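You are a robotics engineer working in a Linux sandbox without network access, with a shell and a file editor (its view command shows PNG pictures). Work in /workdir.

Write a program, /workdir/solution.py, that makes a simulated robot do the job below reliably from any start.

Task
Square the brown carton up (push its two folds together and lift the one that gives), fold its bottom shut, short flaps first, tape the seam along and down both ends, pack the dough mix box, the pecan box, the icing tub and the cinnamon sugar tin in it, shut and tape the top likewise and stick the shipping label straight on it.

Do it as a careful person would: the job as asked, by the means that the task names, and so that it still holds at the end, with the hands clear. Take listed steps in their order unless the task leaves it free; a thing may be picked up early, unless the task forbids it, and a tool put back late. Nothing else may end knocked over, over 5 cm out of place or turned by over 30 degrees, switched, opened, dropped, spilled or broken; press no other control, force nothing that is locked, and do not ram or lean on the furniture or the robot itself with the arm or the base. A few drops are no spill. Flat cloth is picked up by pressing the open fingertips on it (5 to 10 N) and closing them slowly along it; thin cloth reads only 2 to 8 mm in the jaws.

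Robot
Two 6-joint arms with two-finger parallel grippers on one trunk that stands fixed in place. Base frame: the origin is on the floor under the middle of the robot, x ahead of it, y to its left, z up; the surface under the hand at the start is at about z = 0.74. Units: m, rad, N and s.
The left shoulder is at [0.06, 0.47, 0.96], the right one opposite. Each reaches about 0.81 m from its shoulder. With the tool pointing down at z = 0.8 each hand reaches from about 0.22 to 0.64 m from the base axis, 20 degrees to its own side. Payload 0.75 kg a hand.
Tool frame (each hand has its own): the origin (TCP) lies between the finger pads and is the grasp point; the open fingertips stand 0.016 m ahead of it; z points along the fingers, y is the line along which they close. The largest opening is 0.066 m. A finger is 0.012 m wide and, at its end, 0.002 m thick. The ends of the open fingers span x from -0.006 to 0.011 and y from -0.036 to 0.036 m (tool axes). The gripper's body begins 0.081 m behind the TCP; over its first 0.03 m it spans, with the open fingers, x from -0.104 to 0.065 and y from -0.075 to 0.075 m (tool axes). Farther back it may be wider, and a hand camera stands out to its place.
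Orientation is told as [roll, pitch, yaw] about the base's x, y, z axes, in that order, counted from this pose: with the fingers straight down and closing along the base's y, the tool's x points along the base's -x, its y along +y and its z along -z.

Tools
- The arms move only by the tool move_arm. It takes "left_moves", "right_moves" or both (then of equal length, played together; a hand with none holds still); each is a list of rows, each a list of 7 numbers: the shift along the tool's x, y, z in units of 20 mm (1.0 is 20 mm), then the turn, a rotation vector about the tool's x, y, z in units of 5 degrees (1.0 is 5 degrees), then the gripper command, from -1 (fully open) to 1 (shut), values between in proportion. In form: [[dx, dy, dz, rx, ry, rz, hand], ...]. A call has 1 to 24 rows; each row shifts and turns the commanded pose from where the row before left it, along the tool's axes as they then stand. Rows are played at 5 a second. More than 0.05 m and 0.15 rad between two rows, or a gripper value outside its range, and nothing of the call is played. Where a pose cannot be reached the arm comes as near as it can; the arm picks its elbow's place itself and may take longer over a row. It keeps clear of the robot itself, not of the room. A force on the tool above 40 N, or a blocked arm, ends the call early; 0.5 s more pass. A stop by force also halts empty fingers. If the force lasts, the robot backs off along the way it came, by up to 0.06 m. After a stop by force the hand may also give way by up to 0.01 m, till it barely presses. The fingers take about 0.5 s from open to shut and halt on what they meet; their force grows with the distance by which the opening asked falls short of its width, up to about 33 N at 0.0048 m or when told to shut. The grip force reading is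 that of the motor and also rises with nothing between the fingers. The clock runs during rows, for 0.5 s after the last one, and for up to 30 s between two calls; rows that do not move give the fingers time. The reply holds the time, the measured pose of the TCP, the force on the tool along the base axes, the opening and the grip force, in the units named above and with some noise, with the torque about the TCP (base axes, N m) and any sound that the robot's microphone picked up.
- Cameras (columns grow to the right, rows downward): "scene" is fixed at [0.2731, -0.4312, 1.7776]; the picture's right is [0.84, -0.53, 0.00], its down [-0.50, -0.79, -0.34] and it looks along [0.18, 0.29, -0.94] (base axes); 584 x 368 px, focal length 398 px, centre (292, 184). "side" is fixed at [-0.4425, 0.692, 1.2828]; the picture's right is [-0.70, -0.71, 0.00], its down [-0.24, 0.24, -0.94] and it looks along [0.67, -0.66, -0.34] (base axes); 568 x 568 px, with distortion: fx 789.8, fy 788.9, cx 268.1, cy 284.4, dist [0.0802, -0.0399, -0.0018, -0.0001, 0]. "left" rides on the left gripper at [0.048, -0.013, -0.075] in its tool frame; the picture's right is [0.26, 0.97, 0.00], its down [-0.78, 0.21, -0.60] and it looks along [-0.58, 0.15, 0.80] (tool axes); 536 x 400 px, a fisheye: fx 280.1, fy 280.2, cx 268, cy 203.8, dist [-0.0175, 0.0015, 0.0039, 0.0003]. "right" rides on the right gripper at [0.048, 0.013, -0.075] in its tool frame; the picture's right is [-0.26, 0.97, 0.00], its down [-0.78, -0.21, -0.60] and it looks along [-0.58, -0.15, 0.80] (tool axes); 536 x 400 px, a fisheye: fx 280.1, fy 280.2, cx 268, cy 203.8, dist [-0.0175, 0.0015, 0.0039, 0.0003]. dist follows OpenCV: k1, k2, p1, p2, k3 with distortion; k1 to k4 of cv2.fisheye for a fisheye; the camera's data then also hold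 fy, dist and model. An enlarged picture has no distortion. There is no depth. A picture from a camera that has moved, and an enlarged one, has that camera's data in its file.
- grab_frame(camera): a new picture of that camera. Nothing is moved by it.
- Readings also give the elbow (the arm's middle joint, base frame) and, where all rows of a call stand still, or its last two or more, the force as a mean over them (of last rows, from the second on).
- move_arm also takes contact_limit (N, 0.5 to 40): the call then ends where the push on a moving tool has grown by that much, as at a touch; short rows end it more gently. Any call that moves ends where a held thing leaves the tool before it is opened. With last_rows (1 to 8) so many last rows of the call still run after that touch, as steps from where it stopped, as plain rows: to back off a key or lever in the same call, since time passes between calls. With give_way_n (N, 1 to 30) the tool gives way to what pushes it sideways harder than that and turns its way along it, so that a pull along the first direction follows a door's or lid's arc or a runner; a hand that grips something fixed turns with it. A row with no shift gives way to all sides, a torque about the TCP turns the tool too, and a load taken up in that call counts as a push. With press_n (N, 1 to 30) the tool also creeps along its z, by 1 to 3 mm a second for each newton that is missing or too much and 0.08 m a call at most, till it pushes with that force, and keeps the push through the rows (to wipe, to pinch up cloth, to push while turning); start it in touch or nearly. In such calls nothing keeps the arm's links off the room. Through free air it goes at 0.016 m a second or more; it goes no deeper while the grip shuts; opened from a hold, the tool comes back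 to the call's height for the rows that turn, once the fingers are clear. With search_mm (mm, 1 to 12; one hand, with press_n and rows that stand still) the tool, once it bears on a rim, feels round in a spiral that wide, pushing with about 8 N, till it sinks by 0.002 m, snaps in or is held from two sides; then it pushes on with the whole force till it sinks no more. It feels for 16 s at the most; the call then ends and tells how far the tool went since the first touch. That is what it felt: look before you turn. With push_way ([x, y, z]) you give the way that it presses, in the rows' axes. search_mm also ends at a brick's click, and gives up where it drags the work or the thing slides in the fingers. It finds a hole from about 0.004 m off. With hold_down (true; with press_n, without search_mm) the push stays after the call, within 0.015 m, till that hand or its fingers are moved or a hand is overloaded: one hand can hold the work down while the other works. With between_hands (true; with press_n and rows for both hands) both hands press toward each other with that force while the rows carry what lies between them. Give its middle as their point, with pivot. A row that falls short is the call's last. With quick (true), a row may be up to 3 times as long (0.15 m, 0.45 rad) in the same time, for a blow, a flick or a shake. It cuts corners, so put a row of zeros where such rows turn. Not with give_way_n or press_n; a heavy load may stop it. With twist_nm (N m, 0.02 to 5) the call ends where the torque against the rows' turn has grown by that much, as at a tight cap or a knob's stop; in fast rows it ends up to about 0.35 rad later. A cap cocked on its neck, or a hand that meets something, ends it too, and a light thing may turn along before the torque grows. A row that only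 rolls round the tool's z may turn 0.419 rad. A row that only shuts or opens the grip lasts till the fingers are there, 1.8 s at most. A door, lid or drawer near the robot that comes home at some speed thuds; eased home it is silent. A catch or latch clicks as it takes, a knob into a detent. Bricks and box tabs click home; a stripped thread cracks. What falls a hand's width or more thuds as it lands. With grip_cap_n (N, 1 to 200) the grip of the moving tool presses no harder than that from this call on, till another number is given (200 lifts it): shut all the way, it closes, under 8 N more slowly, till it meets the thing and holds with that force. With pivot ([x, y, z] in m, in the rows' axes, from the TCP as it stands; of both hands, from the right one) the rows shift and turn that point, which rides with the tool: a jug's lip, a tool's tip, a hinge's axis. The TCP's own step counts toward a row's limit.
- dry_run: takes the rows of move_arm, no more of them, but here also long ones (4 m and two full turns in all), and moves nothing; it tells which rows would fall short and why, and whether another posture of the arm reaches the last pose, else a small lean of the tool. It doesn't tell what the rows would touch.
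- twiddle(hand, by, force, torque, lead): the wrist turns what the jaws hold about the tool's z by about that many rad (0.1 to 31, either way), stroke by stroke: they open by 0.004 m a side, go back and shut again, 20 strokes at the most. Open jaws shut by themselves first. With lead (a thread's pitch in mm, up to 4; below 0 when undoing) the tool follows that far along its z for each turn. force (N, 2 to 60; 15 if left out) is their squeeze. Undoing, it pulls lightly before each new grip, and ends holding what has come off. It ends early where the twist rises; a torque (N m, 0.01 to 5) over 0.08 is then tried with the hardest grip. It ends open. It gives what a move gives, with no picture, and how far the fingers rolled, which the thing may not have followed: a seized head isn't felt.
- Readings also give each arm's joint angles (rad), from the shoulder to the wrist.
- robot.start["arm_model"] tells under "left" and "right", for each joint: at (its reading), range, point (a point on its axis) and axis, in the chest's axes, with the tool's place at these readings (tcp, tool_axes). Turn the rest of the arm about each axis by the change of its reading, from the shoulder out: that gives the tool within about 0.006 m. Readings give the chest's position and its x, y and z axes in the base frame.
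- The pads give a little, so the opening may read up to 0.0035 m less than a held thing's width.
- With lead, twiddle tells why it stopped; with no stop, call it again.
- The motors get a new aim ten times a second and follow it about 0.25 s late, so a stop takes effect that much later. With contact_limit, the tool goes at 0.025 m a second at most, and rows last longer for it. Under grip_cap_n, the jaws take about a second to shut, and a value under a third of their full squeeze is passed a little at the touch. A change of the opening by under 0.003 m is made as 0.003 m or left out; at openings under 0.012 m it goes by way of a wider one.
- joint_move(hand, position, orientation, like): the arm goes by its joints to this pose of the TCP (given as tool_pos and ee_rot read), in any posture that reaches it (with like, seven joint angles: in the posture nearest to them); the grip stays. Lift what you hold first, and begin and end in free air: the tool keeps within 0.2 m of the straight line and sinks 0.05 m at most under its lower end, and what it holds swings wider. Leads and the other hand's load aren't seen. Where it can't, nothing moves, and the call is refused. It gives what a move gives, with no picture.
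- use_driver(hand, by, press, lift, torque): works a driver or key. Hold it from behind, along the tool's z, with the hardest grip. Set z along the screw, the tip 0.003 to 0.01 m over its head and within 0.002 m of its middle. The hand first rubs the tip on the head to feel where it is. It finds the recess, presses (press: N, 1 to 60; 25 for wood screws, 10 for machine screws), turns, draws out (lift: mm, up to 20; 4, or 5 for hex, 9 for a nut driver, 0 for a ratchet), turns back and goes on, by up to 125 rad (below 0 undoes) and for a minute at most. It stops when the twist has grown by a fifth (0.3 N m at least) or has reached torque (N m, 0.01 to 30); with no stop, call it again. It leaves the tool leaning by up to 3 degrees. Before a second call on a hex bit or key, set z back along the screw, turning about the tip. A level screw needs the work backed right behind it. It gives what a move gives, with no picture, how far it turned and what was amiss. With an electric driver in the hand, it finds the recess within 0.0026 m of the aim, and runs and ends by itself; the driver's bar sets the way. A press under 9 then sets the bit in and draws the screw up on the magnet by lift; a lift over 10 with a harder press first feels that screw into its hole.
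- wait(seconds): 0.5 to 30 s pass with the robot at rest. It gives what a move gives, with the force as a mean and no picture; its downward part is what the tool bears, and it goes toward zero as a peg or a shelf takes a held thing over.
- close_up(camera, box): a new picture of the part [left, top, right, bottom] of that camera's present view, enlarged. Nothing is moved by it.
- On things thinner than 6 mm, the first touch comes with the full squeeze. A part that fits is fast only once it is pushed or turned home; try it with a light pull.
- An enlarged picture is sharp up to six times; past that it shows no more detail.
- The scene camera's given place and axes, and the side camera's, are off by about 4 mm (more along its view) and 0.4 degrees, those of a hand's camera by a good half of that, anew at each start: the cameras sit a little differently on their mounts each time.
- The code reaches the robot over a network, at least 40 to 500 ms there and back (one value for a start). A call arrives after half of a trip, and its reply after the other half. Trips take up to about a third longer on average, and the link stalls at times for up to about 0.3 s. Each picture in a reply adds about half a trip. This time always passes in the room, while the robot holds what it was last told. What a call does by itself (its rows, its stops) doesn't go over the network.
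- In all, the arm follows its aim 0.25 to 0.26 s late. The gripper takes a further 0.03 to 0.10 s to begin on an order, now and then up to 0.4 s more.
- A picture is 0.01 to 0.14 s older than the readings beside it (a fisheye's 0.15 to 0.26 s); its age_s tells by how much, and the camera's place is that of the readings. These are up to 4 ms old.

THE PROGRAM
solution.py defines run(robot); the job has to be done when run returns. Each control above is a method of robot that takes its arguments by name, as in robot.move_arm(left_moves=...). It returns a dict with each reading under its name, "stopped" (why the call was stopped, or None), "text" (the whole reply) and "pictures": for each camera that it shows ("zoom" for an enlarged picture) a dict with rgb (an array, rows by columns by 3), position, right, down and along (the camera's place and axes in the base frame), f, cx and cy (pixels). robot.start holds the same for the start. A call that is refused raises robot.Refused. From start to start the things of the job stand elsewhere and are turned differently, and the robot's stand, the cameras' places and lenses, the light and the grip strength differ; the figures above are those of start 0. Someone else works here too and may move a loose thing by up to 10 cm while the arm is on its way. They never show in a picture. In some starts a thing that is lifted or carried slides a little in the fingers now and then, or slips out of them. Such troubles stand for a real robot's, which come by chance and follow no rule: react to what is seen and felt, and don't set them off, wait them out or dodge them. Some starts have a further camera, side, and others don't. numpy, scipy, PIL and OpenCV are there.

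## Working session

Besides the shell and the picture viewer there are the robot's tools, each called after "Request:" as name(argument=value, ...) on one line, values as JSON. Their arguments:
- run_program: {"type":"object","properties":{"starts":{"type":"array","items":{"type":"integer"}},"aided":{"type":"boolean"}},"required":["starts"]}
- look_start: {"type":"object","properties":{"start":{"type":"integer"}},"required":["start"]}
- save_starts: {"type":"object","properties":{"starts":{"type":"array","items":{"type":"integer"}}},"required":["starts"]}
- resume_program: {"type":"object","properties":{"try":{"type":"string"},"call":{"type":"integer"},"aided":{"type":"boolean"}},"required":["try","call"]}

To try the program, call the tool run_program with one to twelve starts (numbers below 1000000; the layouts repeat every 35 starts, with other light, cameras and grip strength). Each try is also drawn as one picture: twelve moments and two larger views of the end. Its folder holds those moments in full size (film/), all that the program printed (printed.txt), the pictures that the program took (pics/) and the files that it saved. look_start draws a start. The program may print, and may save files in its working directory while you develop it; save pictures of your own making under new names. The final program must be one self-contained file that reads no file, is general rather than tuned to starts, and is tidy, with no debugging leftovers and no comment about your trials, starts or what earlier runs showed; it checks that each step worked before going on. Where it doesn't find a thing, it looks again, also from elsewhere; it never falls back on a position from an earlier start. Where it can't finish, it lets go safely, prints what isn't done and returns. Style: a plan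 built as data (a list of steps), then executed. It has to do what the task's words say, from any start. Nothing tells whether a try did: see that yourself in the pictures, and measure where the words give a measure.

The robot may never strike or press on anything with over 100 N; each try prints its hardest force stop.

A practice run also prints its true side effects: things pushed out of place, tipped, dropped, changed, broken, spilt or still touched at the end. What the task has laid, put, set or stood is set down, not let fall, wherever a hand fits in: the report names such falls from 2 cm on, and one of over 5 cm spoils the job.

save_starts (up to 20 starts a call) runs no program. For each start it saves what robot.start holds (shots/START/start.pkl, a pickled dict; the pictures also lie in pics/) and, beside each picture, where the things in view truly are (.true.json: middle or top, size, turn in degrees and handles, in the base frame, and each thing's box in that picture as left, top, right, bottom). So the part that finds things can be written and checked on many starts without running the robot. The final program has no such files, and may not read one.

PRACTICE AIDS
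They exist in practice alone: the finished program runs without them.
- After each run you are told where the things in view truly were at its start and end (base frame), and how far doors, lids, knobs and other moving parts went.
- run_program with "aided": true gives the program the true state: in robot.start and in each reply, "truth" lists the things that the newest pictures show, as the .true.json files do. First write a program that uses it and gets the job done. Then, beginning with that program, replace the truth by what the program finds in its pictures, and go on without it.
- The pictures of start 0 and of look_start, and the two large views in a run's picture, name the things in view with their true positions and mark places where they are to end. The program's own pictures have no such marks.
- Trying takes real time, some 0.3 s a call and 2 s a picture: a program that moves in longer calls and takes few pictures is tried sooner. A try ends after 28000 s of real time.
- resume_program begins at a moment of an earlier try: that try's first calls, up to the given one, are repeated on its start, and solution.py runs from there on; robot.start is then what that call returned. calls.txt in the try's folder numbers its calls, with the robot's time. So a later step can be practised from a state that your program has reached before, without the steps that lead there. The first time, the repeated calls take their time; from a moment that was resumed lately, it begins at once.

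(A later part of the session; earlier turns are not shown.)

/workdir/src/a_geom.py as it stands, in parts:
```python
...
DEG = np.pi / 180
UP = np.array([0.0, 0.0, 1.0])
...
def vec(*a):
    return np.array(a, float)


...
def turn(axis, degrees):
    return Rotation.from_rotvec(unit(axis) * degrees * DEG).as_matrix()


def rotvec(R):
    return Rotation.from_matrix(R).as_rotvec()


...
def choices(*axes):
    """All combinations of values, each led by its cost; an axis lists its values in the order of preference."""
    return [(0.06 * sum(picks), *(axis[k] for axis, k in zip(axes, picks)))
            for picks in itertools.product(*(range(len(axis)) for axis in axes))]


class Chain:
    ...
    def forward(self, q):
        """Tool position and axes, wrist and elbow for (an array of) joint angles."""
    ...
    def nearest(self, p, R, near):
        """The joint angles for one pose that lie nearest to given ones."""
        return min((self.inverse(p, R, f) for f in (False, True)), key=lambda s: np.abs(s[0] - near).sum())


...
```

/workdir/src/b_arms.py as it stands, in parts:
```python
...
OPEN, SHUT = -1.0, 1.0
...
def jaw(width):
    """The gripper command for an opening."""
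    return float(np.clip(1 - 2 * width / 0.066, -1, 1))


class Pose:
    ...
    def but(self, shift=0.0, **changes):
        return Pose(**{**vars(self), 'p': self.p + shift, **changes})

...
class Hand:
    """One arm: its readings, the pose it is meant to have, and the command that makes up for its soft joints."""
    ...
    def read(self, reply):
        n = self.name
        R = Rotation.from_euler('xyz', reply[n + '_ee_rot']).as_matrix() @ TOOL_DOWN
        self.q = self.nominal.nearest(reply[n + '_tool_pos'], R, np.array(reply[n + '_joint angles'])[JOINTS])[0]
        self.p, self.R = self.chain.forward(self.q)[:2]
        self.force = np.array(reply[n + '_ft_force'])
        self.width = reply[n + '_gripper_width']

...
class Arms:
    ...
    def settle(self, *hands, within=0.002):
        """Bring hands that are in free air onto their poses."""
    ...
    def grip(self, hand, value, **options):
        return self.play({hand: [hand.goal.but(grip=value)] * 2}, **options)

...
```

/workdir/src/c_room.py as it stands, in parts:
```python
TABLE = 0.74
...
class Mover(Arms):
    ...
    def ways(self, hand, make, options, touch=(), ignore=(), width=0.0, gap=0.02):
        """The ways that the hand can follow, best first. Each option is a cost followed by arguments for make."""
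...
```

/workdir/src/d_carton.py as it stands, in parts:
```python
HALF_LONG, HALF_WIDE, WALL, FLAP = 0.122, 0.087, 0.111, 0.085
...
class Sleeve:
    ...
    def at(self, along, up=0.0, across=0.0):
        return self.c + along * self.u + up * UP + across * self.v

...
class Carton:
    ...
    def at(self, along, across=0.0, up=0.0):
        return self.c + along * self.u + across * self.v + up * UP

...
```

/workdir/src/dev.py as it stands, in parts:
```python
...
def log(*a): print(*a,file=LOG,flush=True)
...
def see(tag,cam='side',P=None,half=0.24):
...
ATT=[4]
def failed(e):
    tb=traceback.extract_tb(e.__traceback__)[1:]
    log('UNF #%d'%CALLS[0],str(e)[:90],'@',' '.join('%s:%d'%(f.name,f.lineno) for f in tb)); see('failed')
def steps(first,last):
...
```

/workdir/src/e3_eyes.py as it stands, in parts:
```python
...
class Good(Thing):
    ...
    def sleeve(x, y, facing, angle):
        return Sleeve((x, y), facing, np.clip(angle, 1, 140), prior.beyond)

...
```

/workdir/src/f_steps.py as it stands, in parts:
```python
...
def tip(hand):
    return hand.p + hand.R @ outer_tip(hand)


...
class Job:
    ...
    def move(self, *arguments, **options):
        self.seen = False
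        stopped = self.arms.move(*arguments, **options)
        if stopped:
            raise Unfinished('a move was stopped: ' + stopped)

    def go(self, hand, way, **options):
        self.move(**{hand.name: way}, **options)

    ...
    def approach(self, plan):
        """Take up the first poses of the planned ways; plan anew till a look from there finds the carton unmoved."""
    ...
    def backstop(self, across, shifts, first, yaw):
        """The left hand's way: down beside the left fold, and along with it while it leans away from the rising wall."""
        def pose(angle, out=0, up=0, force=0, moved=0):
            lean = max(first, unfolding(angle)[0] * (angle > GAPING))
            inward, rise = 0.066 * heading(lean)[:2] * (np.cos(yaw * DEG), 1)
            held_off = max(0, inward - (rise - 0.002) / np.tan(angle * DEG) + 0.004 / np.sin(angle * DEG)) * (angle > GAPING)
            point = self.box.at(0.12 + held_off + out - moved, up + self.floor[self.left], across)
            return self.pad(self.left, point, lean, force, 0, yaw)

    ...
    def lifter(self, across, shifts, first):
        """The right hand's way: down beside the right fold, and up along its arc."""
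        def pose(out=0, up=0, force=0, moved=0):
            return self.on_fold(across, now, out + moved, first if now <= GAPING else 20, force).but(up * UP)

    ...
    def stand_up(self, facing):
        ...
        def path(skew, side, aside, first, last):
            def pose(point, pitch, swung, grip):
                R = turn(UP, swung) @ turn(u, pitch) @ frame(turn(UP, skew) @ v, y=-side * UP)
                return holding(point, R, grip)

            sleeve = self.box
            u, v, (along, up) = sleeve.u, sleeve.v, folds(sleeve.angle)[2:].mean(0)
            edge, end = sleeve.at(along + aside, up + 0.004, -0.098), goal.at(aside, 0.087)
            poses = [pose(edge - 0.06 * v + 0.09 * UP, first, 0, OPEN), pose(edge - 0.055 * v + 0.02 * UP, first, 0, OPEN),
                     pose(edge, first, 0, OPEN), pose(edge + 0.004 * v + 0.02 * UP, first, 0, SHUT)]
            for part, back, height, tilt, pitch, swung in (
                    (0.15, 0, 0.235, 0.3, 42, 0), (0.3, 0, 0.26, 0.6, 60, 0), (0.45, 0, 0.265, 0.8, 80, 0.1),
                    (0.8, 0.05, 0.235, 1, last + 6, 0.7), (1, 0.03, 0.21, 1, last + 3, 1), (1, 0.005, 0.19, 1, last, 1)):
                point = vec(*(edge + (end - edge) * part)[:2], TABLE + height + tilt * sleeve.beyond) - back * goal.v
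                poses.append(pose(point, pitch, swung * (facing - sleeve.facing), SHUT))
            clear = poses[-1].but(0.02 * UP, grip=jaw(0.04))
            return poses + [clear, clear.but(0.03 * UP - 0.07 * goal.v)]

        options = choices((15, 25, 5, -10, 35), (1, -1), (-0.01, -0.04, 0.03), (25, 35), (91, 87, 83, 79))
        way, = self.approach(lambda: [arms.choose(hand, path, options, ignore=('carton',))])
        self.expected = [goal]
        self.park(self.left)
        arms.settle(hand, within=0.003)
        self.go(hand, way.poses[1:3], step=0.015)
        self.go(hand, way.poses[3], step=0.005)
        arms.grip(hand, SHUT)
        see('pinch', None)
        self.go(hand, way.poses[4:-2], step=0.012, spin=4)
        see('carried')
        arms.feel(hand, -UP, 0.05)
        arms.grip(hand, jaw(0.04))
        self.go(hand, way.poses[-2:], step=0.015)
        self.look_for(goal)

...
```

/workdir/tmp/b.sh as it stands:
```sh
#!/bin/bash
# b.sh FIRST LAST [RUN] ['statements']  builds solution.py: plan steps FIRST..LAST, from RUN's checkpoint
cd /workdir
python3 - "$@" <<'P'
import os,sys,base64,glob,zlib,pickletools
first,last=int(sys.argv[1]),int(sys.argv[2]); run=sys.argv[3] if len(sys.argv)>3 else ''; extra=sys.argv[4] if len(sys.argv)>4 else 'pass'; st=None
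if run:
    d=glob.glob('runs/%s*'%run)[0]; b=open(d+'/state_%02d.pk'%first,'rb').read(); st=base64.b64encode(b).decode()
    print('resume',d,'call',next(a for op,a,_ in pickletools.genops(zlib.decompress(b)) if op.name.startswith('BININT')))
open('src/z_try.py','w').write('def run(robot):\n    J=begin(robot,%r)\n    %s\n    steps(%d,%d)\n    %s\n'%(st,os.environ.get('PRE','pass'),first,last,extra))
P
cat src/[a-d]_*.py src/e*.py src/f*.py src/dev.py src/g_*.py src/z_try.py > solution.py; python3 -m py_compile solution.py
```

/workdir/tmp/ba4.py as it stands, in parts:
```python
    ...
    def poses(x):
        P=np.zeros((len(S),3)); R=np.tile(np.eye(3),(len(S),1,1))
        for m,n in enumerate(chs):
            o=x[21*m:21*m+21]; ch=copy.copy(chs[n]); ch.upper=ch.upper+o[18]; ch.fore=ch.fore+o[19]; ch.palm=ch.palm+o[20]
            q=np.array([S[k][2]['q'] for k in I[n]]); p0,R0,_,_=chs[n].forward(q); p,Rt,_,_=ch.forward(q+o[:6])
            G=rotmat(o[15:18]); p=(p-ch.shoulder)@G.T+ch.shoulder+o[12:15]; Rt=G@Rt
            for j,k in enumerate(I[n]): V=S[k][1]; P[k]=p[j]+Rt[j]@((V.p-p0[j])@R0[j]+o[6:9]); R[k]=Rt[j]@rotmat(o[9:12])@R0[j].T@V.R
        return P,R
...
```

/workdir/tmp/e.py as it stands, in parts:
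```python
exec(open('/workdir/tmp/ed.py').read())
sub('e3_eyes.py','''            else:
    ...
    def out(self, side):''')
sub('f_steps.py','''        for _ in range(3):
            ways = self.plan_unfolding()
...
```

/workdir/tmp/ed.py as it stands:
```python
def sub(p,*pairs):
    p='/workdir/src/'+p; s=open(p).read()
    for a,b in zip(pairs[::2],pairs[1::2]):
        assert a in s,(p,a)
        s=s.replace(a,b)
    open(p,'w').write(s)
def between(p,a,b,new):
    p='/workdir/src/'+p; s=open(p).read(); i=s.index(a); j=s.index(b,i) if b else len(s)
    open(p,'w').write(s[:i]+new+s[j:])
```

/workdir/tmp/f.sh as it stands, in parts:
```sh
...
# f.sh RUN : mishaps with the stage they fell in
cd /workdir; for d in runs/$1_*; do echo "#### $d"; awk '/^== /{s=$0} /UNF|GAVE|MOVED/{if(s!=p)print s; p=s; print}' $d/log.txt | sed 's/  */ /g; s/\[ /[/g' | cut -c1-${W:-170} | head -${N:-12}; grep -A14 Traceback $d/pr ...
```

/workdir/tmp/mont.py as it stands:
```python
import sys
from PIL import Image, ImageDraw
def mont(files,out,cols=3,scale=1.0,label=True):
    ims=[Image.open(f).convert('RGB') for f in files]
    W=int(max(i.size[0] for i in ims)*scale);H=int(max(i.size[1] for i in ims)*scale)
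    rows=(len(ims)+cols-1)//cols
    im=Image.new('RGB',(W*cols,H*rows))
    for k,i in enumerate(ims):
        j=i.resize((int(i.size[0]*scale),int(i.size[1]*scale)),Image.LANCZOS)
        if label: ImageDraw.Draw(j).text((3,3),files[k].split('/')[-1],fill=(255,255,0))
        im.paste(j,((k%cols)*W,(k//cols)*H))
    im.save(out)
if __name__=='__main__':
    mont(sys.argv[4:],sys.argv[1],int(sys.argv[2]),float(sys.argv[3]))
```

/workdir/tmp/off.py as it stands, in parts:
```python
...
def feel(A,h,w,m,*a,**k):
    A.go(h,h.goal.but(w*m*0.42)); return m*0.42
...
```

```bash
cd /workdir; for s in 103 105 104; do awk '/^== /{on=($2>=5&&$2<=6)} on' runs/113_start$s/log.txt | sed 's/  */ /g; s/\[ /[/g' | cut -c1-190 | grep -v "^ *(" | head -17; echo; done; python3 tmp/mont.py tmp/a.png 4 0.6 $(ls runs/113_start103/pics/*_zoom.png | tail -12 | head -8) $(ls runs/113_start105/pics/*_zoom.png | tail -14 | head -4)
```

```text
== 5 square the carton #182
 Sleeve [0.467 -0.138 -0.54 1. ] [0.97 0.02 0.19] | BOX460,-135,742/y-90/t0
approach l (-0.048,(0,0,0.018),24,15) m1.78 | r (-0.048,(0,0,0.018),20) m1.98
 Sleeve [0.466 -0.138 -0.54 2.5 ] [0.94 0.01 0.09] | BOX460,-135,742/y-90/t0
k7 -0.0107 #219 |l e[-7 -1 -4] F[13 3 -2] w66.1 |r e[3 2 6] F[1 -16 -2] w66.1 BOX460,-136,742/y-88/t0 lw27
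k10 -0.0506 #222 |l e[-7 -5 2] F[7 -1 -5] w65.8 |r e[-1 0 1] F[2 -6 -6] w66.1 BOX459,-141,742/y-89/t0 lw61
held #232 |r e[1 0 1] F[-4 -6 6] w66.1 BOX460,-152,742/y-90/t0 lw135
 Sleeve [0.467 -0.16 -0.3 92.5 ] [0.96 0.02 0.16] | BOX460,-153,742/y-90/t0 lw91
== 6 stand it bottom up #245
approach r (15,1,-0.01,25,83) m1.84
 Sleeve [0.467 -0.155 -0.3 90. ] [0.96 0.02 0.13] | BOX460,-153,742/y-90/t0 lw91
pinch #260 |r e[1 1 3] F[1 2 -7] w3.2 BOX459,-151,744/y-92/t2 Kb-17 lw89
carried #264 |r e[1 -1 0] F[-12 -9 -4] w2.6 BOX336,-225,881/y-44/t79 Kb-4
 Carton [0.261 -0.381 100. 0. -59.52 52. -12.48 ] [0.61 0.1 0.26] | BOX309,-338,853/y-56/t67 lw67
 Sleeve [0.344 -0.412 19.7 95.9 ] [0.56 0.11 0.26] | BOX309,-338,853/y-56/t67 lw67

== 5 square the carton #175
 Sleeve [0.454 -0.235 0. 1. ] [0.97 0.02 0.18] | BOX460,-235,742/y-90/t0
approach l (-0.048,(0,0,0.019),45,15) m1.03 | r (-0.048,(0,0,0.019),20) m1.98
 Sleeve [0.454 -0.235 0. 1. ] [0.96 0.02 0.09] | BOX460,-235,742/y-90/t0
k7 -0.0104 #220 |l e[-8 -3 -3] F[18 -6 -8] w66.0 |r e[6 5 5] F[1 -14 -2] w66.0 BOX467,-234,742/y-90/t0 lw27
k10 -0.0467 #223 |l e[-8 -6 2] F[6 -4 -7] w65.0 |r e[0 -1 -1] F[1 -8 -6] w66.0 BOX463,-241,742/y-91/t0 lw61
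held #233 |r e[1 1 0] F[-4 -5 5] w66.0 BOX458,-250,742/y-91/t0 lw135
 Sleeve [0.454 -0.248 -1.04 90. ] [0.95 0.02 0.16] | BOX459,-250,742/y-91/t0
== 6 stand it bottom up #247
approach r (15,1,-0.01,35,83) m1.78
 Sleeve [0.454 -0.251 -1.04 90. ] [0.96 0.03 0.12] | BOX459,-250,742/y-91/t0
pinch #261 |r e[2 0 3] F[0 2 -4] w3.4 BOX465,-249,742/y-92/t1 Kb-27 lw88
carried #265 |r e[1 0 1] F[-13 -10 -3] w2.4 BOX348,-229,880/y-44/t79 Kb-4 lw89
 Carton [0.3 -0.355 78. -0.96 20.48 63.04 -76.48 ] [0.65 0.14 0.27] | BOX327,-346,854/y-57/t68 Kb-7 lw68
 Sleeve [0.36 -0.432 31.92 106.2 ] [0.84 0.06 0.24] | BOX327,-346,854/y-57/t68 Kb-7 lw68
UNF #285 the carton has not turned over @ stand_up:1349 look_for:1356
failed #286 |l e[-2 -1 0] F[-2 8 -3] w65.5 |r e[-1 0 0] F[0 0 -5] w66.0 BOX327,-346,854/y-57/t68 Kb-7 lw68

== 5 square the carton #172
 Sleeve [0.465 -0.222 5. 1. ] [0.96 0.03 0.19] | BOX460,-224,742/y-85/t0
approach l (-0.048,(0,0,0),55,0) m1.18 | r (-0.048,(0,0,0),20) m1.98
 Sleeve [0.463 -0.226 5. 1. ] [0.95 0.02 0.1 ] | BOX460,-224,742/y-85/t0
k7 -0.0101 #212 |l e[-7 -3 -4] F[13 -3 -7] w66.1 |r e[6 3 5] F[2 -14 -2] w66.1 BOX458,-224,742/y-84/t0 lw28
k10 -0.0473 #215 |l e[-9 -5 1] F[9 -6 -6] w65.8 |r e[0 3 0] F[4 -6 -5] w66.1 BOX455,-225,742/y-84/t0 lw61
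held #225 |r e[-1 2 -1] F[-2 -2 3] w66.1 BOX453,-218,742/y-85/t0 lw135
 Sleeve [0.46 -0.221 6.04 95. ] [0.94 0.03 0.16] | BOX454,-219,742/y-85/t0 lw93
== 6 stand it bottom up #238
approach r (-10,1,-0.01,25,87) m1.72
 Sleeve [0.46 -0.219 6.04 93.1 ] [0.94 0.03 0.12] | BOX454,-219,742/y-85/t0 lw93
pinch #252 |r e[1 1 1] F[1 0 -6] w3.2 BOX447,-219,745/y-85/t3 Kb-16 lw92
carried #256 |r e[1 1 -2] F[-12 -13 -6] w2.6 BOX341,-235,890/y-44/t80 Kb-6 lw90
 Carton [0.41 -0.175 48.48 6.08 4. 1.44 0. ] [0.87 0.04 0.18] | BOX344,-242,881/y-42/t90 Kb-4 lw89
 Sleeve [0.436 -0.17 -39.96 82.5 ] [0.75 0.29 0.29] | BOX344,-242,881/y-42/t90 Kb-4 lw89
```

View /workdir/tmp/a.png

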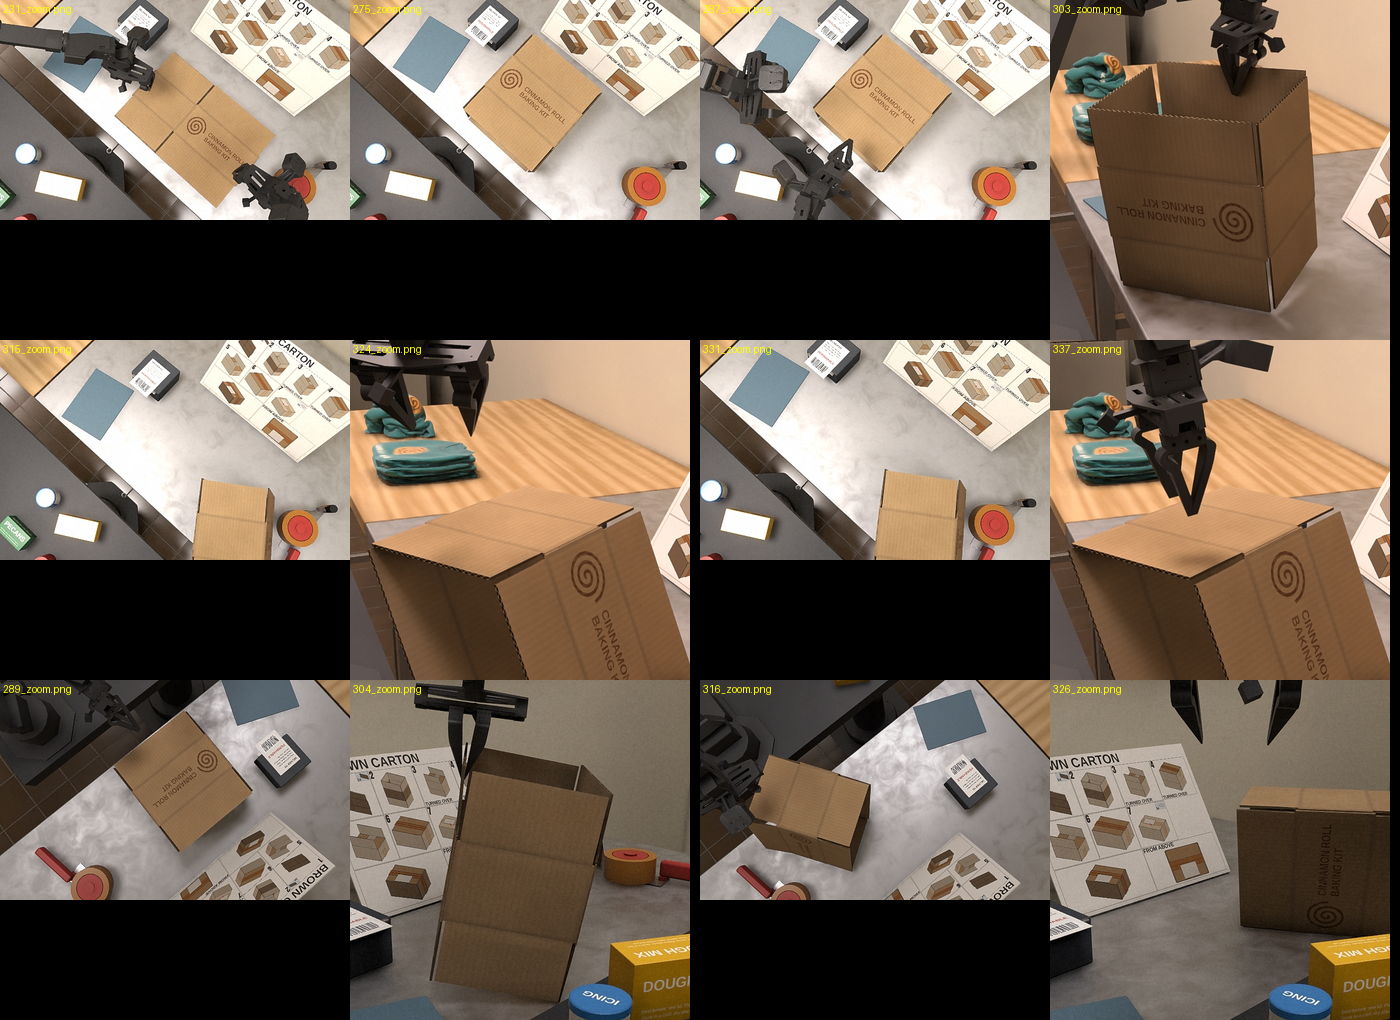

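```bash
cd /workdir; sed -n '262,284p' runs/113_start103/calls.txt | tr '\n' ';' | sed 's/ s / /g'; echo; sed -n '254,276p' runs/113_start104/calls.txt | tr '\n' ';' | sed 's/ s / /g'; python3 - <<'E'
exec(open('/workdir/tmp/ed.py').read())
sub('f_steps.py','''        arms.feel(hand, -UP, 0.05)
        arms.grip(hand, jaw(0.04))
        self.go(hand, way.poses[-2:], step=0.015)
''','''        log('   felt', arms.feel(hand, -UP, 0.05))
        see('down')
        arms.grip(hand, jaw(0.04))
        see('open')
        self.go(hand, way.poses[-2], step=0.015)
        see('up')
        self.go(hand, way.poses[-1], step=0.015)
        see('off')
''')
E
tmp/b.sh 6 6 113_start103
```

```text
262 376.5 move_arm;263 376.7 grab_frame;264 376.9 close_up;265 378.0 move_arm;266 378.9 move_arm;267 379.8 move_arm;268 380.8 move_arm;269 382.5 move_arm;270 384.8 move_arm;271 385.6 joint_move;272 387.0 joint_move;273 388.3 joint_move;274 389.6 joint_move;275 389.8 close_up;276 391.6 joint_move;277 393.1 joint_move;278 394.3 wait;279 394.5 grab_frame;280 396.8 move_arm;281 398.4 joint_move;282 399.6 wait;283 399.8 grab_frame;284 401.4 close_up;
254 342.2 move_arm;255 342.3 grab_frame;256 342.4 close_up;257 343.3 move_arm;258 344.1 move_arm;259 345.0 move_arm;260 346.2 move_arm;261 348.4 move_arm;262 349.2 joint_move;263 350.4 joint_move;264 351.6 joint_move;265 352.8 joint_move;266 352.9 close_up;267 354.2 joint_move;268 355.5 joint_move;269 356.8 joint_move;270 357.9 wait;271 358.0 grab_frame;272 359.3 move_arm;273 361.0 joint_move;274 362.0 wait;275 362.1 grab_frame;276 364.2 joint_move;resume runs/113_start103 call 245
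```

Request:
resume_program(try="113_start103", call=245, aided=true)

```text
start 103: the program ran to its end; ended at 402 s after 44 calls; force stops 0; side effects: kit mix is still touched; kit pecans is still touched; kit icing is still touched; kit sugar is still touched; picture: runs/114_start103/film.png
truly, at the start (base frame, m): dough mix box middle [0.347, 0.237, 0.779], turned 13.0 degrees; brown carton inside top [0.41, -0.135, 0.828], turned -90.0 degrees; pecan box middle [0.456, 0.163, 0.771], turned 13.0 degrees; icing tub middle [0.338, 0.144, 0.774], turned 10.0 degrees; cinnamon sugar tin middle [0.46, 0.257, 0.78], turned 10.0 degrees; shipping label middle [0.564, 0.11, 0.815], turned -90.0 degrees; brown carton left bottom flap middle [0.365, -0.1, 0.749], turned to 0.0 degrees (shut 90.0, open 0.0); brown carton front bottom flap middle [0.361, -0.135, 0.742], turned to 0.0 degrees (shut 90.0, open 0.0); brown carton left wall middle [0.46, -0.1, 0.749], turned to 2.0 degrees (shut 90.0, open 0.0); packing board middle [0.397, 0.199, 0.742], turned 10.0 degrees; brown carton back bottom flap middle [0.361, -0.305, 0.752], turned to 0.0 degrees (shut 90.0, open 0.0); brown carton right bottom flap middle [0.365, -0.34, 0.745], turned to -0.0 degrees (shut 90.0, open 0.0); brown carton back wall middle [0.46, -0.305, 0.752], turned to 178.0 degrees (shut 90.0, open 0.0); brown carton left top flap middle [0.555, -0.1, 0.749], turned to 0.0 degrees (shut 90.0, open 0.0); brown carton front top flap middle [0.559, -0.135, 0.742], turned to 0.0 degrees (shut 90.0, open 0.0); brown carton right wall middle [0.46, -0.34, 0.745], turned to 2.0 degrees (shut 90.0, open 0.0)
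truly, at the end (base frame, m): brown carton middle [0.369, -0.195, 0.881], turned -45.0 degrees; dough mix box middle [0.086, -0.061, 0.867], turned -60.0 degrees; brown carton inside top [0.43, -0.134, 0.931], turned -45.0 degrees; pecan box middle [-0.042, 0.058, 0.859], turned -89.0 degrees; icing tub middle [0.083, 0.061, 0.862], turned -50.0 degrees; cinnamon sugar tin middle [-0.044, -0.06, 0.868], turned -110.0 degrees; shipping label middle [0.564, 0.11, 0.815], turned -90.0 degrees; brown carton left bottom flap middle [0.344, -0.047, 0.976], turned to -0.0 degrees (shut 90.0, open 0.0); brown carton left wall middle [0.344, -0.047, 0.881], turned to 90.6 degrees (shut 90.0, open 0.0); brown carton front bottom flap middle [0.369, -0.195, 0.98], turned to 0.1 degrees (shut 90.0, open 0.0); brown carton back bottom flap middle [0.492, -0.07, 0.98], turned to -3.0 degrees (shut 90.0, open 0.0); brown carton left top flap middle [0.344, -0.047, 0.787], turned to -0.0 degrees (shut 90.0, open 0.0); brown carton back wall middle [0.49, -0.071, 0.881], turned to 89.4 degrees (shut 90.0, open 0.0); brown carton right bottom flap middle [0.516, -0.22, 0.976], turned to 0.0 degrees (shut 90.0, open 0.0); brown carton right wall middle [0.516, -0.22, 0.881], turned to 90.6 degrees (shut 90.0, open 0.0); brown carton front top flap middle [0.369, -0.195, 0.783], turned to 1.2 degrees (shut 90.0, open 0.0)
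truly, parts that move: brown carton left bottom flap turns from 90 (shut) to 0 (open) degrees: 0 at the start, 0 to 0 on the way, -0 at the end; brown carton front bottom flap turns from 90 (shut) to 0 (open) degrees: 0 at the start, 0 to 0.1 on the way, 0.1 at the end; brown carton left wall turns from 90 (shut) to 0 (open) degrees: 2 at the start, 2 to 135 on the way, 90.6 at the end; brown carton back bottom flap turns from 90 (shut) to 0 (open) degrees: 0 at the start, -17.1 to 0 on the way, -3 at the end; brown carton right bottom flap turns from 90 (shut) to 0 (open) degrees: -0 at the start, -0 to -0 on the way, 0 at the end; brown carton back wall turns from 90 (shut) to 0 (open) degrees: 178 at the start, 45 to 178 on the way, 89.4 at the end; brown carton left top flap turns from 90 (shut) to 0 (open) degrees: 0 at the start, 0 to 0 on the way, -0 at the end; brown carton front top flap turns from 90 (shut) to 0 (open) degrees: 0 at the start, 0 to 1.3 on the way, 1.2 at the end
```

```bash
cd /workdir; sed 's/  */ /g; s/\[ /[/g' runs/114_start103/log.txt | cut -c1-190; python3 tmp/mont.py tmp/a.png 5 0.5 $(ls runs/114_start103/pics/*_zoom.png | tail -6|head -5)
```

```text
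== 6 stand it bottom up #245
approach r (15,1,-0.01,25,83) m1.84
 Sleeve [0.467 -0.155 -0.3 90. ] [0.96 0.02 0.13] | BOX460,-153,742/y-90/t0 lw91
pinch #260 |r e[2 1 2] F[0 2 -7] w3.2 BOX460,-151,744/y-92/t2 Kb-17 lw89
carried #264 |r e[1 -2 0] F[-12 -9 -4] w2.6 BOX337,-226,881/y-44/t79 Kb-4
 felt 0.011107090282559063
down #270 |r e[0 0 1] F[-4 -2 -4] w2.6 BOX334,-230,879/y-45/t82 lw92
open #272 |r e[0 0 1] F[2 1 -2] w40.6 BOX342,-222,881/y-45/t85 Kb-3
up #274 |r e[0 0 -1] F[-14 -10 -7] w40.6 BOX343,-222,881/y-45/t85
off #276 |r e[1 0 -1] F[13 9 5] w40.6 BOX367,-197,881/y-45/t90 lw91
 Carton [0.44 -0.136 45.52 29.52 3.44 0.56 -2.96 ] [0.92 0.03 0.17] | BOX369,-195,881/y-45/t90 Kb-3 lw91
 Sleeve [0.463 -0.13 25.7 83.1 ] [0.81 0.27 0.28] | BOX369,-195,881/y-45/t90 Kb-3 lw91
```

View /workdir/tmp/a.png

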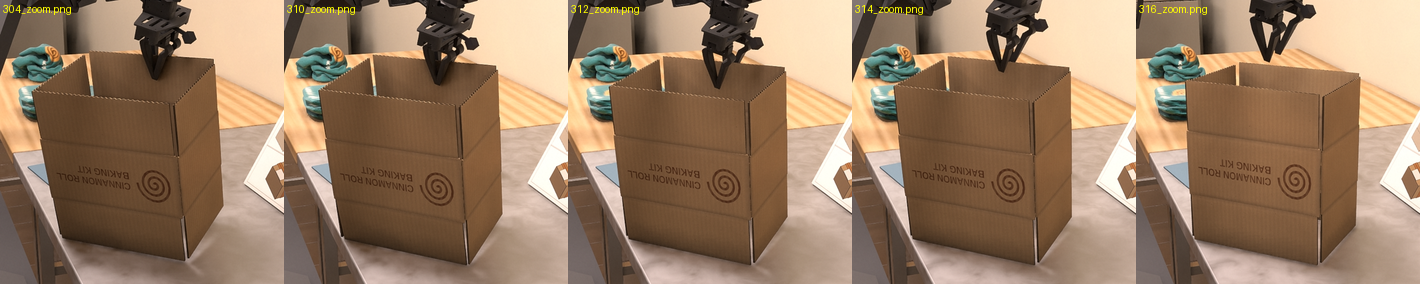

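```bash
cd /workdir; python3 - <<'E'
exec(open('/workdir/tmp/ed.py').read())
F='f_steps.py'
between(F,"            for part, back, height, tilt, pitch, swung in (","        options = choices((15, 25, 5, -10, 35)",'''            for part, back, height, tilt, pitch, swung in ((0.15, 0, 0.235, 0.3, 42, 0), (0.3, 0, 0.26, 0.6, 60, 0),
                                                           (0.45, 0, 0.265, 0.8, 80, 0.1), (0.8, 0.07, 0.235, 1, last + 6, 0.7)):
                point = vec(*(edge + (end - edge) * part)[:2], TABLE + height + tilt * sleeve.beyond) - back * goal.v
                poses.append(pose(point, pitch, swung * (facing - sleeve.facing), SHUT))
            foot = vec(*goal.at(aside, -HALF_WIDE)[:2], TABLE)
            poses += [pose(foot + turn(goal.u, -tilt) @ (end - foot) + up * UP, last + 0.3 * tilt, facing - sleeve.facing, SHUT)
                      for tilt, up in ((20, 0.012), (14, 0.002), (7, 0.002), (0, 0.008))]
            clear = poses[-1].but(0.048 * UP, grip=OPEN)
            return poses + [clear, clear.but(0.03 * UP - 0.05 * goal.v)]

''')
sub(F,"goal.at(aside, 0.087)","goal.at(aside, HALF_WIDE, FLAP / 2)",
'''arms.feel(hand, -UP, 0.05))
        see('down')
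        arms.grip(hand, jaw(0.04))
        see('open')
        self.go(hand, way.poses[-2], step=0.015)
        see('up')
        self.go(hand, way.poses[-1], step=0.015)
        see('off')
''','''arms.feel(hand, -UP, 0.025))
        see('down', None)
        arms.grip(hand, OPEN)
        self.go(hand, way.poses[-2:], step=0.015)
''')
E
sed -n '/== 5/,$p' runs/113_start101/log.txt | sed 's/  */ /g; s/\[ /[/g' | cut -c1-200 | head -20; grep -h "blocked" runs/113_start101/log.txt | head -1 | cut -c1-300; sed -n '/== 15/,$p' runs/113_start106/log.txt | sed 's/  */ /g; s/\[ /[/g' | cut -c1-200 | head -3; sed -n '/== 21/,$p' runs/113_start102/log.txt | sed 's/  */ /g; s/\[ /[/g' | cut -c1-200 | head -7;  sed -n '/== 9/,/== 10/p' runs/113_start102/log.txt | sed 's/  */ /g; s/\[ /[/g' | cut -c1-200 | head -7; ls runs/113_start101/pics | tail -22 | tr '\n' ' '
```

```text
== 5 square the carton #179
 Sleeve [0.499 -0.223 21.3 1. ] [0.96 0.02 0.16] | BOX495,-218,742/y-68/t0
approach l (-0.025,(0,0,0.06),55,0) m0.93 | r (-0.025,(0,0,0.06),5) m1.33
 Sleeve [0.499 -0.225 21.54 2.8 ] [0.95 0.01 0.09] | BOX495,-218,742/y-68/t0
UNF #215 a move was stopped: stopped in row 10 (right hand): the arm was blocked (hand on something @ unfold:1279 move:1171
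failed #217 |l e[0 0 0] F[2 -2 0] w66.0 |r e[0 0 0] F[2 0 0] w66.0 BOX496,-219,742/y-68/t0
 Sleeve [0.501 -0.225 22.26 1.2 ] [0.96 0.02 0.17] | BOX496,-220,742/y-68/t0
approach l (-0.048,(0,0,0.06),45,0) m0.76 | r (-0.048,(0,0,0.06),5) m1.25
 Sleeve [0.499 -0.228 22.26 2.5 ] [0.94 0.01 0.08] | BOX496,-220,742/y-68/t0
UNF #257 a move was stopped: stopped in row 9 (right hand): the arm was blocked (hand on something @ unfold:1279 move:1171
failed #258 |l e[0 0 0] F[1 -2 0] w65.8 |r e[0 0 0] F[7 0 0] w66.0 BOX497,-221,742/y-67/t0
 Sleeve [0.502 -0.228 22.26 1. ] [0.97 0.02 0.17] | BOX497,-223,742/y-67/t0
approach l (-0.048,(0,0,0.057),45,0) m0.76 | r (-0.048,(0,0,0.057),5) m0.98
 Sleeve [0.497 -0.23 24.02 2.5 ] [0.94 0.01 0.08] | BOX497,-223,742/y-67/t0
k7 -0.0037 #301 |l e[-16 -12 3] F[8 -12 -9] w66.0 |r e[-2 16 -2] F[-14 -10 1] w66.0 BOX490,-200,775/y-67/t5 lw8
UNF #302 the fold does not give @ unfold:1286
failed #303 |l e[-4 -5 2] F[4 -5 0] w66.0 |r e[-2 14 -3] F[-13 0 3] w66.0 BOX500,-197,758/y-68/t4
 Sleeve [0.505 -0.2 20.26 2.2 ] [0.96 0.02 0.16] | BOX500,-198,742/y-69/t0
approach l (-0.048,(0,0,0.078),55,0) m1.01 | r (-0.048,(0,0,0.078),12) m1.92
 Sleeve [0.503 -0.204 22.02 2.5 ] [0.95 0.01 0.08] | BOX500,-198,742/y-69/t0
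UNF #215 a move was stopped: stopped in row 10 (right hand): the arm was blocked (hand on something @ unfold:1279 move:1171
== 15 pack the pecan box #635
UNF #644 the right arm refuses every route @ pack:1655 pick:1607 reach_for:1575 enter:542 travel:535
failed #645 |r e[-4 -1 -3] F[-2 4 -4] w63.8 
== 21 stick the label on #914
 Carton [0.394 -0.171 44.24 90. 90. 90. 90. ] [0.94 0.04 0.1 ] | BOX452,-109,797/y-46/t90 lw92
 (0, -1, 40) fl1 room 0.23@2 q5 57@2 jump 0.17 gap -6@1 ['carton', 'flaps'] q[59 57 57 119 -57 6]
 (0, -1, 30) fl1 room 0.20@2 q5 58@2 jump 0.18 gap -7@1 ['carton'] q[61 58 60 105 -58 19]
 (0, -1, 30) fl0 room -0.03@7 q5 60@2 jump 0.18 gap -7@1 ['carton'] q[65 42 60 -67 70 -177]
 (0, 1, 40) fl0 room 0.20@2 q5 60@2 jump 0.16 gap -10@1 ['carton', 'flaps'] q[60 59 53 -60 60 5]
UNF #927 the left hand has no free way within its reach @ fetch_label:1839 reach_for:1573 plan:1831 choose:2005 choose:490
== 9 return the gun #448
UNF #451 a move was stopped: stopped in row 1 (right hand): the held thing left the tool; the comma @ return_gun:1813 go:1174 move:1171
failed #452 |r e[0 0 0] F[0 0 0] w0.0 GUN-452,-284,-167/t0
== 10 swivel #460
317_zoom.json 317_zoom.png 319_left.json 319_left.png 321_right.json 321_right.png 342_zoom.json 342_zoom.png 352_zoom.json 352_zoom.png 357_left.json 357_left.png 360_right.json 360_right.png 366_zoom.json 366_zoom.png 368_left.json 368_left.png 370_right.json 370_right.png 384_zoom.json 384_zoom.png 
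```

```bash
cd /workdir; python3 - <<'E'
exec(open('/workdir/tmp/ed.py').read())
sub('dev.py',"str(e)[:90],'@'","str(e).replace('a move was stopped: stopped in ','')[:90],'@'","def failed(e):\n","def failed(e):\n    print(CALLS[0],e)\n")
E
cat >> src/dev.py <<'E'
_row=Hand.row; ROWS=[]
def row_logged(h,pose):
    r=_row(h,pose)
    if ROWS and np.linalg.norm(pose.push)>8:
        q=h.nominal.nearest(h.aim_p,h.aim_R,h.q)[0]; print(CALLS[0],h.name,'push %.0f'%np.linalg.norm(pose.push),'off %.0f'%(1000*np.linalg.norm(h.aim_p-h.nominal.forward(h.goal_q)[0])),np.round(q-h.goal_q,3))
    return r
Hand.row=row_logged
E
PRE='ATTEMPTS=1; globals().update(locals()); ROWS.append(1)' tmp/b.sh 5 5 113_start101; W=250 python3 tmp/off.py 'w=J.plan_unfolding(); OUT.append(" ".join("%s %.0fmm %.3frad"%(short(x.option),1000*np.linalg.norm(x.hand.chain.forward(x.q[5]+x.hand.chain.torques(x.q[5],x.poses[5].push,vec(0,0,0))/STIFFNESS)[0]-x.poses[5].p),abs(x.hand.chain.torques(x.q[5],x.poses[5].push,vec(0,0,0))[0])/68)+" m%.1f"%x.merit for x in w))' | cut -d'|' -f1
```

```text
resume runs/113_start101 call 179Traceback (most recent call last):
  File "/workdir/tmp/off.py", line 54, in <module>
    try: exec(sys.argv[1])
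         ~~~~^^^^^^^^^^^^^
  File "<string>", line 1, in <module>
  File "<string>", line 1255, in plan_unfolding
  File "<string>", line 470, in ways
  File "<string>", line 1240, in lifter
  File "<string>", line 1237, in pose
  File "<string>", line 1217, in on_fold
KeyError: <__main__.Hand object at 0x7f6ddd7c6e90>
```

Request:
resume_program(try="113_start101", call=179, aided=true)

```text
start 101: the program ran to its end; ended at 254 s after 36 calls; force stops 0; side effects: kit carton back is still touched; kit mix is still touched; kit pecans is still touched; kit icing is still touched; kit sugar is still touched; picture: runs/115_start101/film.png
truly, at the start (base frame, m): brown carton middle [0.495, -0.218, 0.742], turned -68.0 degrees; dough mix box middle [0.374, 0.091, 0.779], turned 109.0 degrees; brown carton inside top [0.449, -0.236, 0.828], turned -68.0 degrees; pecan box middle [0.436, 0.207, 0.771], turned 109.0 degrees; icing tub middle [0.468, 0.092, 0.774], turned 106.0 degrees; cinnamon sugar tin middle [0.342, 0.201, 0.78], turned 106.0 degrees; shipping label middle [0.581, 0.023, 0.815], turned -86.0 degrees; packing board middle [0.406, 0.145, 0.742], turned 106.0 degrees; brown carton left bottom flap middle [0.394, -0.22, 0.749], turned to 0.0 degrees (shut 90.0, open 0.0); brown carton front bottom flap middle [0.403, -0.254, 0.742], turned to 0.0 degrees (shut 90.0, open 0.0); brown carton left wall middle [0.482, -0.185, 0.749], turned to 2.0 degrees (shut 90.0, open 0.0); brown carton back bottom flap middle [0.466, -0.412, 0.752], turned to 0.0 degrees (shut 90.0, open 0.0); label feeder middle [0.607, 0.025, 0.777], turned -86.0 degrees; brown carton left top flap middle [0.57, -0.15, 0.749], turned to 0.0 degrees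 (shut 90.0, open 0.0); brown carton front top flap middle [0.587, -0.181, 0.742], turned to 0.0 degrees (shut 90.0, open 0.0); brown carton back wall middle [0.558, -0.376, 0.752], turned to 178.0 degrees (shut 90.0, open 0.0)
truly, at the end (base frame, m): brown carton middle [0.495, -0.219, 0.742], turned -68.0 degrees; dough mix box middle [0.086, -0.057, 0.867], turned 61.0 degrees; brown carton inside top [0.449, -0.237, 0.828], turned -68.0 degrees; pecan box middle [-0.045, 0.058, 0.859], turned 1.0 degrees; icing tub middle [0.084, 0.061, 0.862], turned 46.0 degrees; shipping label middle [0.581, 0.023, 0.815], turned -86.0 degrees; brown carton right wall middle [0.571, -0.41, 0.746], turned to 3.0 degrees (shut 90.0, open 0.0); brown carton left wall middle [0.482, -0.186, 0.75], turned to 3.0 degrees (shut 90.0, open 0.0); brown carton back wall middle [0.558, -0.377, 0.755], turned to 177.0 degrees (shut 90.0, open 0.0); brown carton right bottom flap middle [0.483, -0.445, 0.746], turned to 0.0 degrees (shut 90.0, open 0.0); brown carton left bottom flap middle [0.394, -0.222, 0.75], turned to 0.0 degrees (shut 90.0, open 0.0); brown carton back bottom flap middle [0.466, -0.413, 0.755], turned to 0.0 degrees (shut 90.0, open 0.0); brown carton right top flap middle [0.659, -0.374, 0.746], turned to 0.0 degrees (shut 90.0, open 0.0); brown carton front bottom flap middle [0.403, -0.256, 0.742], turned to 0.0 degrees (shut 90.0, open 0.0); brown carton left top flap middle [0.57, -0.151, 0.75], turned to 0.0 degrees (shut 90.0, open 0.0); red tape gun middle [0.508, -0.616, 0.769], turned 23.0 degrees
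truly, parts that move: brown carton left bottom flap turns from 90 (shut) to 0 (open) degrees: 0 at the start, 0 to 0 on the way, 0 at the end; brown carton front bottom flap turns from 90 (shut) to 0 (open) degrees: 0 at the start, 0 to 0 on the way, 0 at the end; brown carton left wall turns from 90 (shut) to 0 (open) degrees: 2 at the start, 2 to 3 on the way, 3 at the end; brown carton back bottom flap turns from 90 (shut) to 0 (open) degrees: 0 at the start, 0 to 0 on the way, 0 at the end; brown carton left top flap turns from 90 (shut) to 0 (open) degrees: 0 at the start, 0 to 0 on the way, 0 at the end; brown carton front top flap turns from 90 (shut) to 0 (open) degrees: 0 at the start, 0 to 0 on the way, 0 at the end; brown carton back wall turns from 90 (shut) to 0 (open) degrees: 178 at the start, 177 to 178 on the way, 177 at the end; brown carton right bottom flap turns from 90 (shut) to 0 (open) degrees: -0 at the start, -0 to -0 on the way, 0 at the end
212 left push 11 off 25 [ 0.026 -0.012 -0.013  0.025  0.003 -0.02 ]
212 left push 15 off 29 [ 0.033 -0.013 -0.014  0.026  0.003 -0.02 ]
212 left push 18 off 34 [ 0.04  -0.014 -0.015  0.027  0.003 -0.02 ]
212 left push 22 off 39 [ 0.047 -0.014 -0.016  0.028  0.003 -0.02 ]
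212 right push 11 off 50 [ 0.083 -0.035  0.003  0.023 -0.005 -0.   ]
212 right push 15 off 63 [ 0.108 -0.035  0.004  0.029 -0.005 -0.   ]
212 right push 18 off 77 [ 0.133 -0.035  0.004  0.035 -0.004 -0.   ]
212 right push 22 off 90 [ 0.159 -0.035  0.005  0.041 -0.003 -0.   ]
213 a move was stopped: stopped in row 9 (right hand): the arm was blocked (hand on something outside); the commanded pose is now the measured one
```

```bash
cd /workdir; W=250 python3 tmp/off.py 'J.floor={J.left:0,J.right:0}; w=J.plan_unfolding(); OUT.append(" ".join("%s %.0fmm %.3frad"%(short(x.option[::2]),1000*np.linalg.norm(x.hand.chain.forward(x.q[5]+x.hand.chain.torques(x.q[5],x.poses[5].push,vec(0,0,0))/STIFFNESS)[0]-x.poses[5].p),abs(x.hand.chain.torques(x.q[5],x.poses[5].push,vec(0,0,0))[0])/68)+" m%.1f"%x.merit for x in w))' | cut -d'|' -f1
```

```text
0 (-0.048,55) 81mm 0.116rad m1.1 (-0.048,20) 45mm 0.115rad m2.0 
1 (-0.048,24) 57mm 0.094rad m2.0 (-0.048,20) 24mm 0.084rad m2.0 
2 (-0.048,34) 78mm 0.117rad m1.5 (-0.048,20) 44mm 0.115rad m2.0 
3 (-0.048,24) 67mm 0.113rad m1.7 (-0.048,20) 47mm 0.116rad m2.0 
4 (0,24) 71mm 0.127rad m1.9 (0,20) 53mm 0.120rad m2.0 
5 (-0.048,45) 108mm 0.167rad m1.6 (-0.048,20) 38mm 0.102rad m2.0 
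6 (0,24) 64mm 0.115rad m2.0 (0,20) 47mm 0.115rad m2.0 
7 (-0.048,55) 114mm 0.170rad m1.4 (-0.048,20) 43mm 0.111rad m2.0 
8 (-0.048,45) 114mm 0.167rad m1.3 (-0.048,20) 30mm 0.092rad m2.0 
9 (-0.048,34) 65mm 0.101rad m1.9 (-0.048,20) 54mm 0.128rad m2.0 
10 (-0.09,45) 136mm 0.203rad m0.8 (-0.09,5) 9mm 0.024rad m0.1 
11 (-0.025,24) 67mm 0.106rad m2.0 (-0.025,20) 38mm 0.106rad m2.0 
12 (-0.048,34) 110mm 0.165rad m1.4 (-0.048,20) 25mm 0.083rad m2.0 
13 (-0.09,55) 32mm 0.048rad m1.5 (-0.09,20) 45mm 0.116rad m2.0 
14 (-0.025,45) 20mm 0.027rad m1.3 (-0.025,5) 46mm 0.114rad m1.9 
15 (-0.048,34) 64mm 0.099rad m1.7 (-0.048,20) 33mm 0.099rad m2.0 
16 (0,24) 55mm 0.092rad m2.0 (0,20) 65mm 0.140rad m2.0 
17 (-0.048,24) 70mm 0.117rad m1.8 (-0.048,20) 46mm 0.115rad m2.0 
18 (-0.048,55) 95mm 0.132rad m0.7 (-0.048,20) 38mm 0.105rad m2.0 
19 (-0.048,45) 96mm 0.146rad m1.6 (-0.048,20) 41mm 0.110rad m2.0 
20 (-0.09,24) 48mm 0.073rad m1.8 (-0.09,12) 34mm 0.100rad m1.9 
21 (0.025,24) 42mm 0.076rad m1.9 (0.025,20) 60mm 0.134rad m2.0 
22 (0,55) 21mm 0.028rad m1.2 (0,20) 71mm 0.141rad m2.0 
23 (-0.048,45) 122mm 0.186rad m1.4 (-0.048,5) 17mm 0.058rad m1.6 
24 (-0.048,24) 46mm 0.095rad m2.0 (-0.048,20) 29mm 0.085rad m2.0 
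25 (-0.048,24) 90mm 0.141rad m1.9 (-0.048,20) 19mm 0.071rad m2.0 
26 (-0.048,24) 91mm 0.144rad m1.8 (-0.048,20) 36mm 0.100rad m2.0 
27 (-0.048,24) 80mm 0.133rad m1.9 (-0.048,20) 61mm 0.131rad m2.0 
28 (-0.048,34) 92mm 0.141rad m1.8 (-0.048,20) 27mm 0.087rad m2.0 
29 (-0.048,45) 94mm 0.142rad m1.1 (-0.048,20) 40mm 0.109rad m2.0 
30 (-0.025,45) 41mm 0.059rad m1.2 (-0.025,20) 86mm 0.157rad m2.0 
31 (0,45) 35mm 0.048rad m0.9 (0,5) 93mm 0.162rad m1.9 
32 (0,34) 51mm 0.078rad m1.8 (0,20) 37mm 0.105rad m2.0 
33 (-0.048,24) 69mm 0.108rad m1.8 (-0.048,20) 43mm 0.113rad m2.0 
34 (-0.048,55) 65mm 0.095rad m1.2 (-0.048,20) 50mm 0.122rad m2.0 
```

```bash
cd /workdir; grep -l "blocked" runs/*/log.txt runs/*/printed.txt | tr '\n' ' '; echo; for f in $(grep -l "^k7" runs/*/log.txt); do echo $f $(grep -h "^approach l" $f | head -1 | cut -c9-45) $(grep -h "^k7" $f | head -1 | sed 's/  */ /g' | cut -c1-12) $(grep -h "^k7" $f | head -1 | grep -o "lw[0-9]*"); done; grep -h "blocked" runs/*/log.txt runs/*/printed.txt | cut -c1-160 | sort | uniq | head
```

```text
runs/009_start4/log.txt runs/021_start24/log.txt runs/038_start24/log.txt runs/052_start24/log.txt runs/053_start24/log.txt runs/060_start24/log.txt runs/066_start24/log.txt runs/079_start24/log.txt runs/113_start101/log.txt runs/115_start101/log.txt runs/115_start101/printed.txt 
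runs/053_start24/log.txt k7 #147 |l e lw92
runs/076_start24/log.txt k7 #300 |l e
runs/077_start24/log.txt k7 #299 |l e
runs/078_start24/log.txt k7 #328 y-3.
runs/079_start24/log.txt k7 #328 y-5.
runs/080_start24/log.txt k7 #329 y-2.
runs/086_start24/log.txt k7 #329 |l e
runs/091_start24/log.txt k7 0.4064 [- lw15
runs/092_start24/log.txt k7 0.4006 [- lw25
runs/093_start24/log.txt k7 0.4002 [- lw26
runs/095_start3/log.txt k7 0.3976 [- lw26
runs/096_start24/log.txt k7 0.4018 [-
runs/097_start24/log.txt k7 -0.0091 # lw26
runs/099_start13/log.txt k7 -0.0111 # lw27
runs/113_start101/log.txt l (-0.025,(0,0,0.06),55,0) m0.93 | r k7 -0.0037 # lw8
runs/113_start102/log.txt l (0,(0,0,0),34,0) m1.80 | r (0,(0,0 k7 -0.0094 # lw27
runs/113_start103/log.txt l (-0.048,(0,0,0.018),24,15) m1.78 | k7 -0.0107 # lw27
runs/113_start104/log.txt l (-0.048,(0,0,0),55,0) m1.18 | r (- k7 -0.0101 # lw28
runs/113_start105/log.txt l (-0.048,(0,0,0.019),45,15) m1.03 | k7 -0.0104 # lw27
runs/113_start106/log.txt l (-0.048,(0,0,0.039),24,0) m1.99 | k7 -0.0092 # lw26
 lift t=64.2 | l p=[405 134 767] e=[0 0 0] F=[1 0 2] w=65.9 | r p=[ 235 -190  776] e=[0 0 0] F=[1 0 0] w=65.9  stopped in row 1 (left hand): the arm was blocked
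213 a move was stopped: stopped in row 9 (right hand): the arm was blocked (hand on something outside); the commanded pose is now the measured one
UNF #213 row 9 (right hand): the arm was blocked (hand on something outside); the commanded pose is @ unfold:1279 move:1171
UNF #215 a move was stopped: stopped in row 10 (right hand): the arm was blocked (hand on something @ unfold:1279 move:1171
UNF #257 a move was stopped: stopped in row 9 (right hand): the arm was blocked (hand on something  @ unfold:1279 move:1171
UNF #342 a move was stopped: stopped in row 9 (right hand): the arm was blocked (hand on something  @ unfold:1279 move:1171
UNF a move was stopped: stopped in row 1 (left hand): the arm was blocked; the commanded pose is now the measured one
UNF a move was stopped: stopped in row 3 (right hand): the arm was blocked; the commanded pose is now the measured one
UNF a move was stopped: stopped in row 4 (right hand): the arm was blocked; the commanded pose is now the measured one
UNF a move was stopped: stopped in row 6 (right hand): the arm was blocked (hand on something outside); the commanded pose is now the measured one
```

```bash
cd /workdir; grep -n "k7" runs/113_start105/log.txt | cut -c1-20; cat >> src/dev.py <<'E'
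def blocktest():
    A=J.arms; J.floor={J.left:0,J.right:0}; ways=J.approach(J.plan_unfolding)
    J.move(*(way.poses[1] for way in ways),step=0.015); A.settle(*A.hands)
    for hand in A.hands: A.feel(hand,-UP,0.024); J.floor[hand]=tip(hand)[2]-TABLE
    J.floor[J.right]+=0.004
    P=J.backstop(*ways[0].option),J.lifter(*ways[1].option)
    J.move(*(p[2:6] for p in P),step=0.003)
    for f in range(22,36):
        r=A.move(*(p[5].but(push=p[5].push*f/22) for p in P))
        log(f,*['%s %.0fmm %.3f %.0fdeg'%(h.name,1000*np.linalg.norm(h.aim_p-h.nominal.forward(h.q)[0]),(h.nominal.nearest(h.aim_p,h.aim_R,h.q)[0]-h.q)[0],np.linalg.norm(rotvec(h.aim_R.T@h.nominal.forward(h.q)[1]))/DEG) for h in A.hands],r)
        if r: break
E
tmp/b.sh 5 4 113_start105 'blocktest()'
```

```text
14:k7 -0.0104 #220 |
resume runs/113_start105 call 175
```

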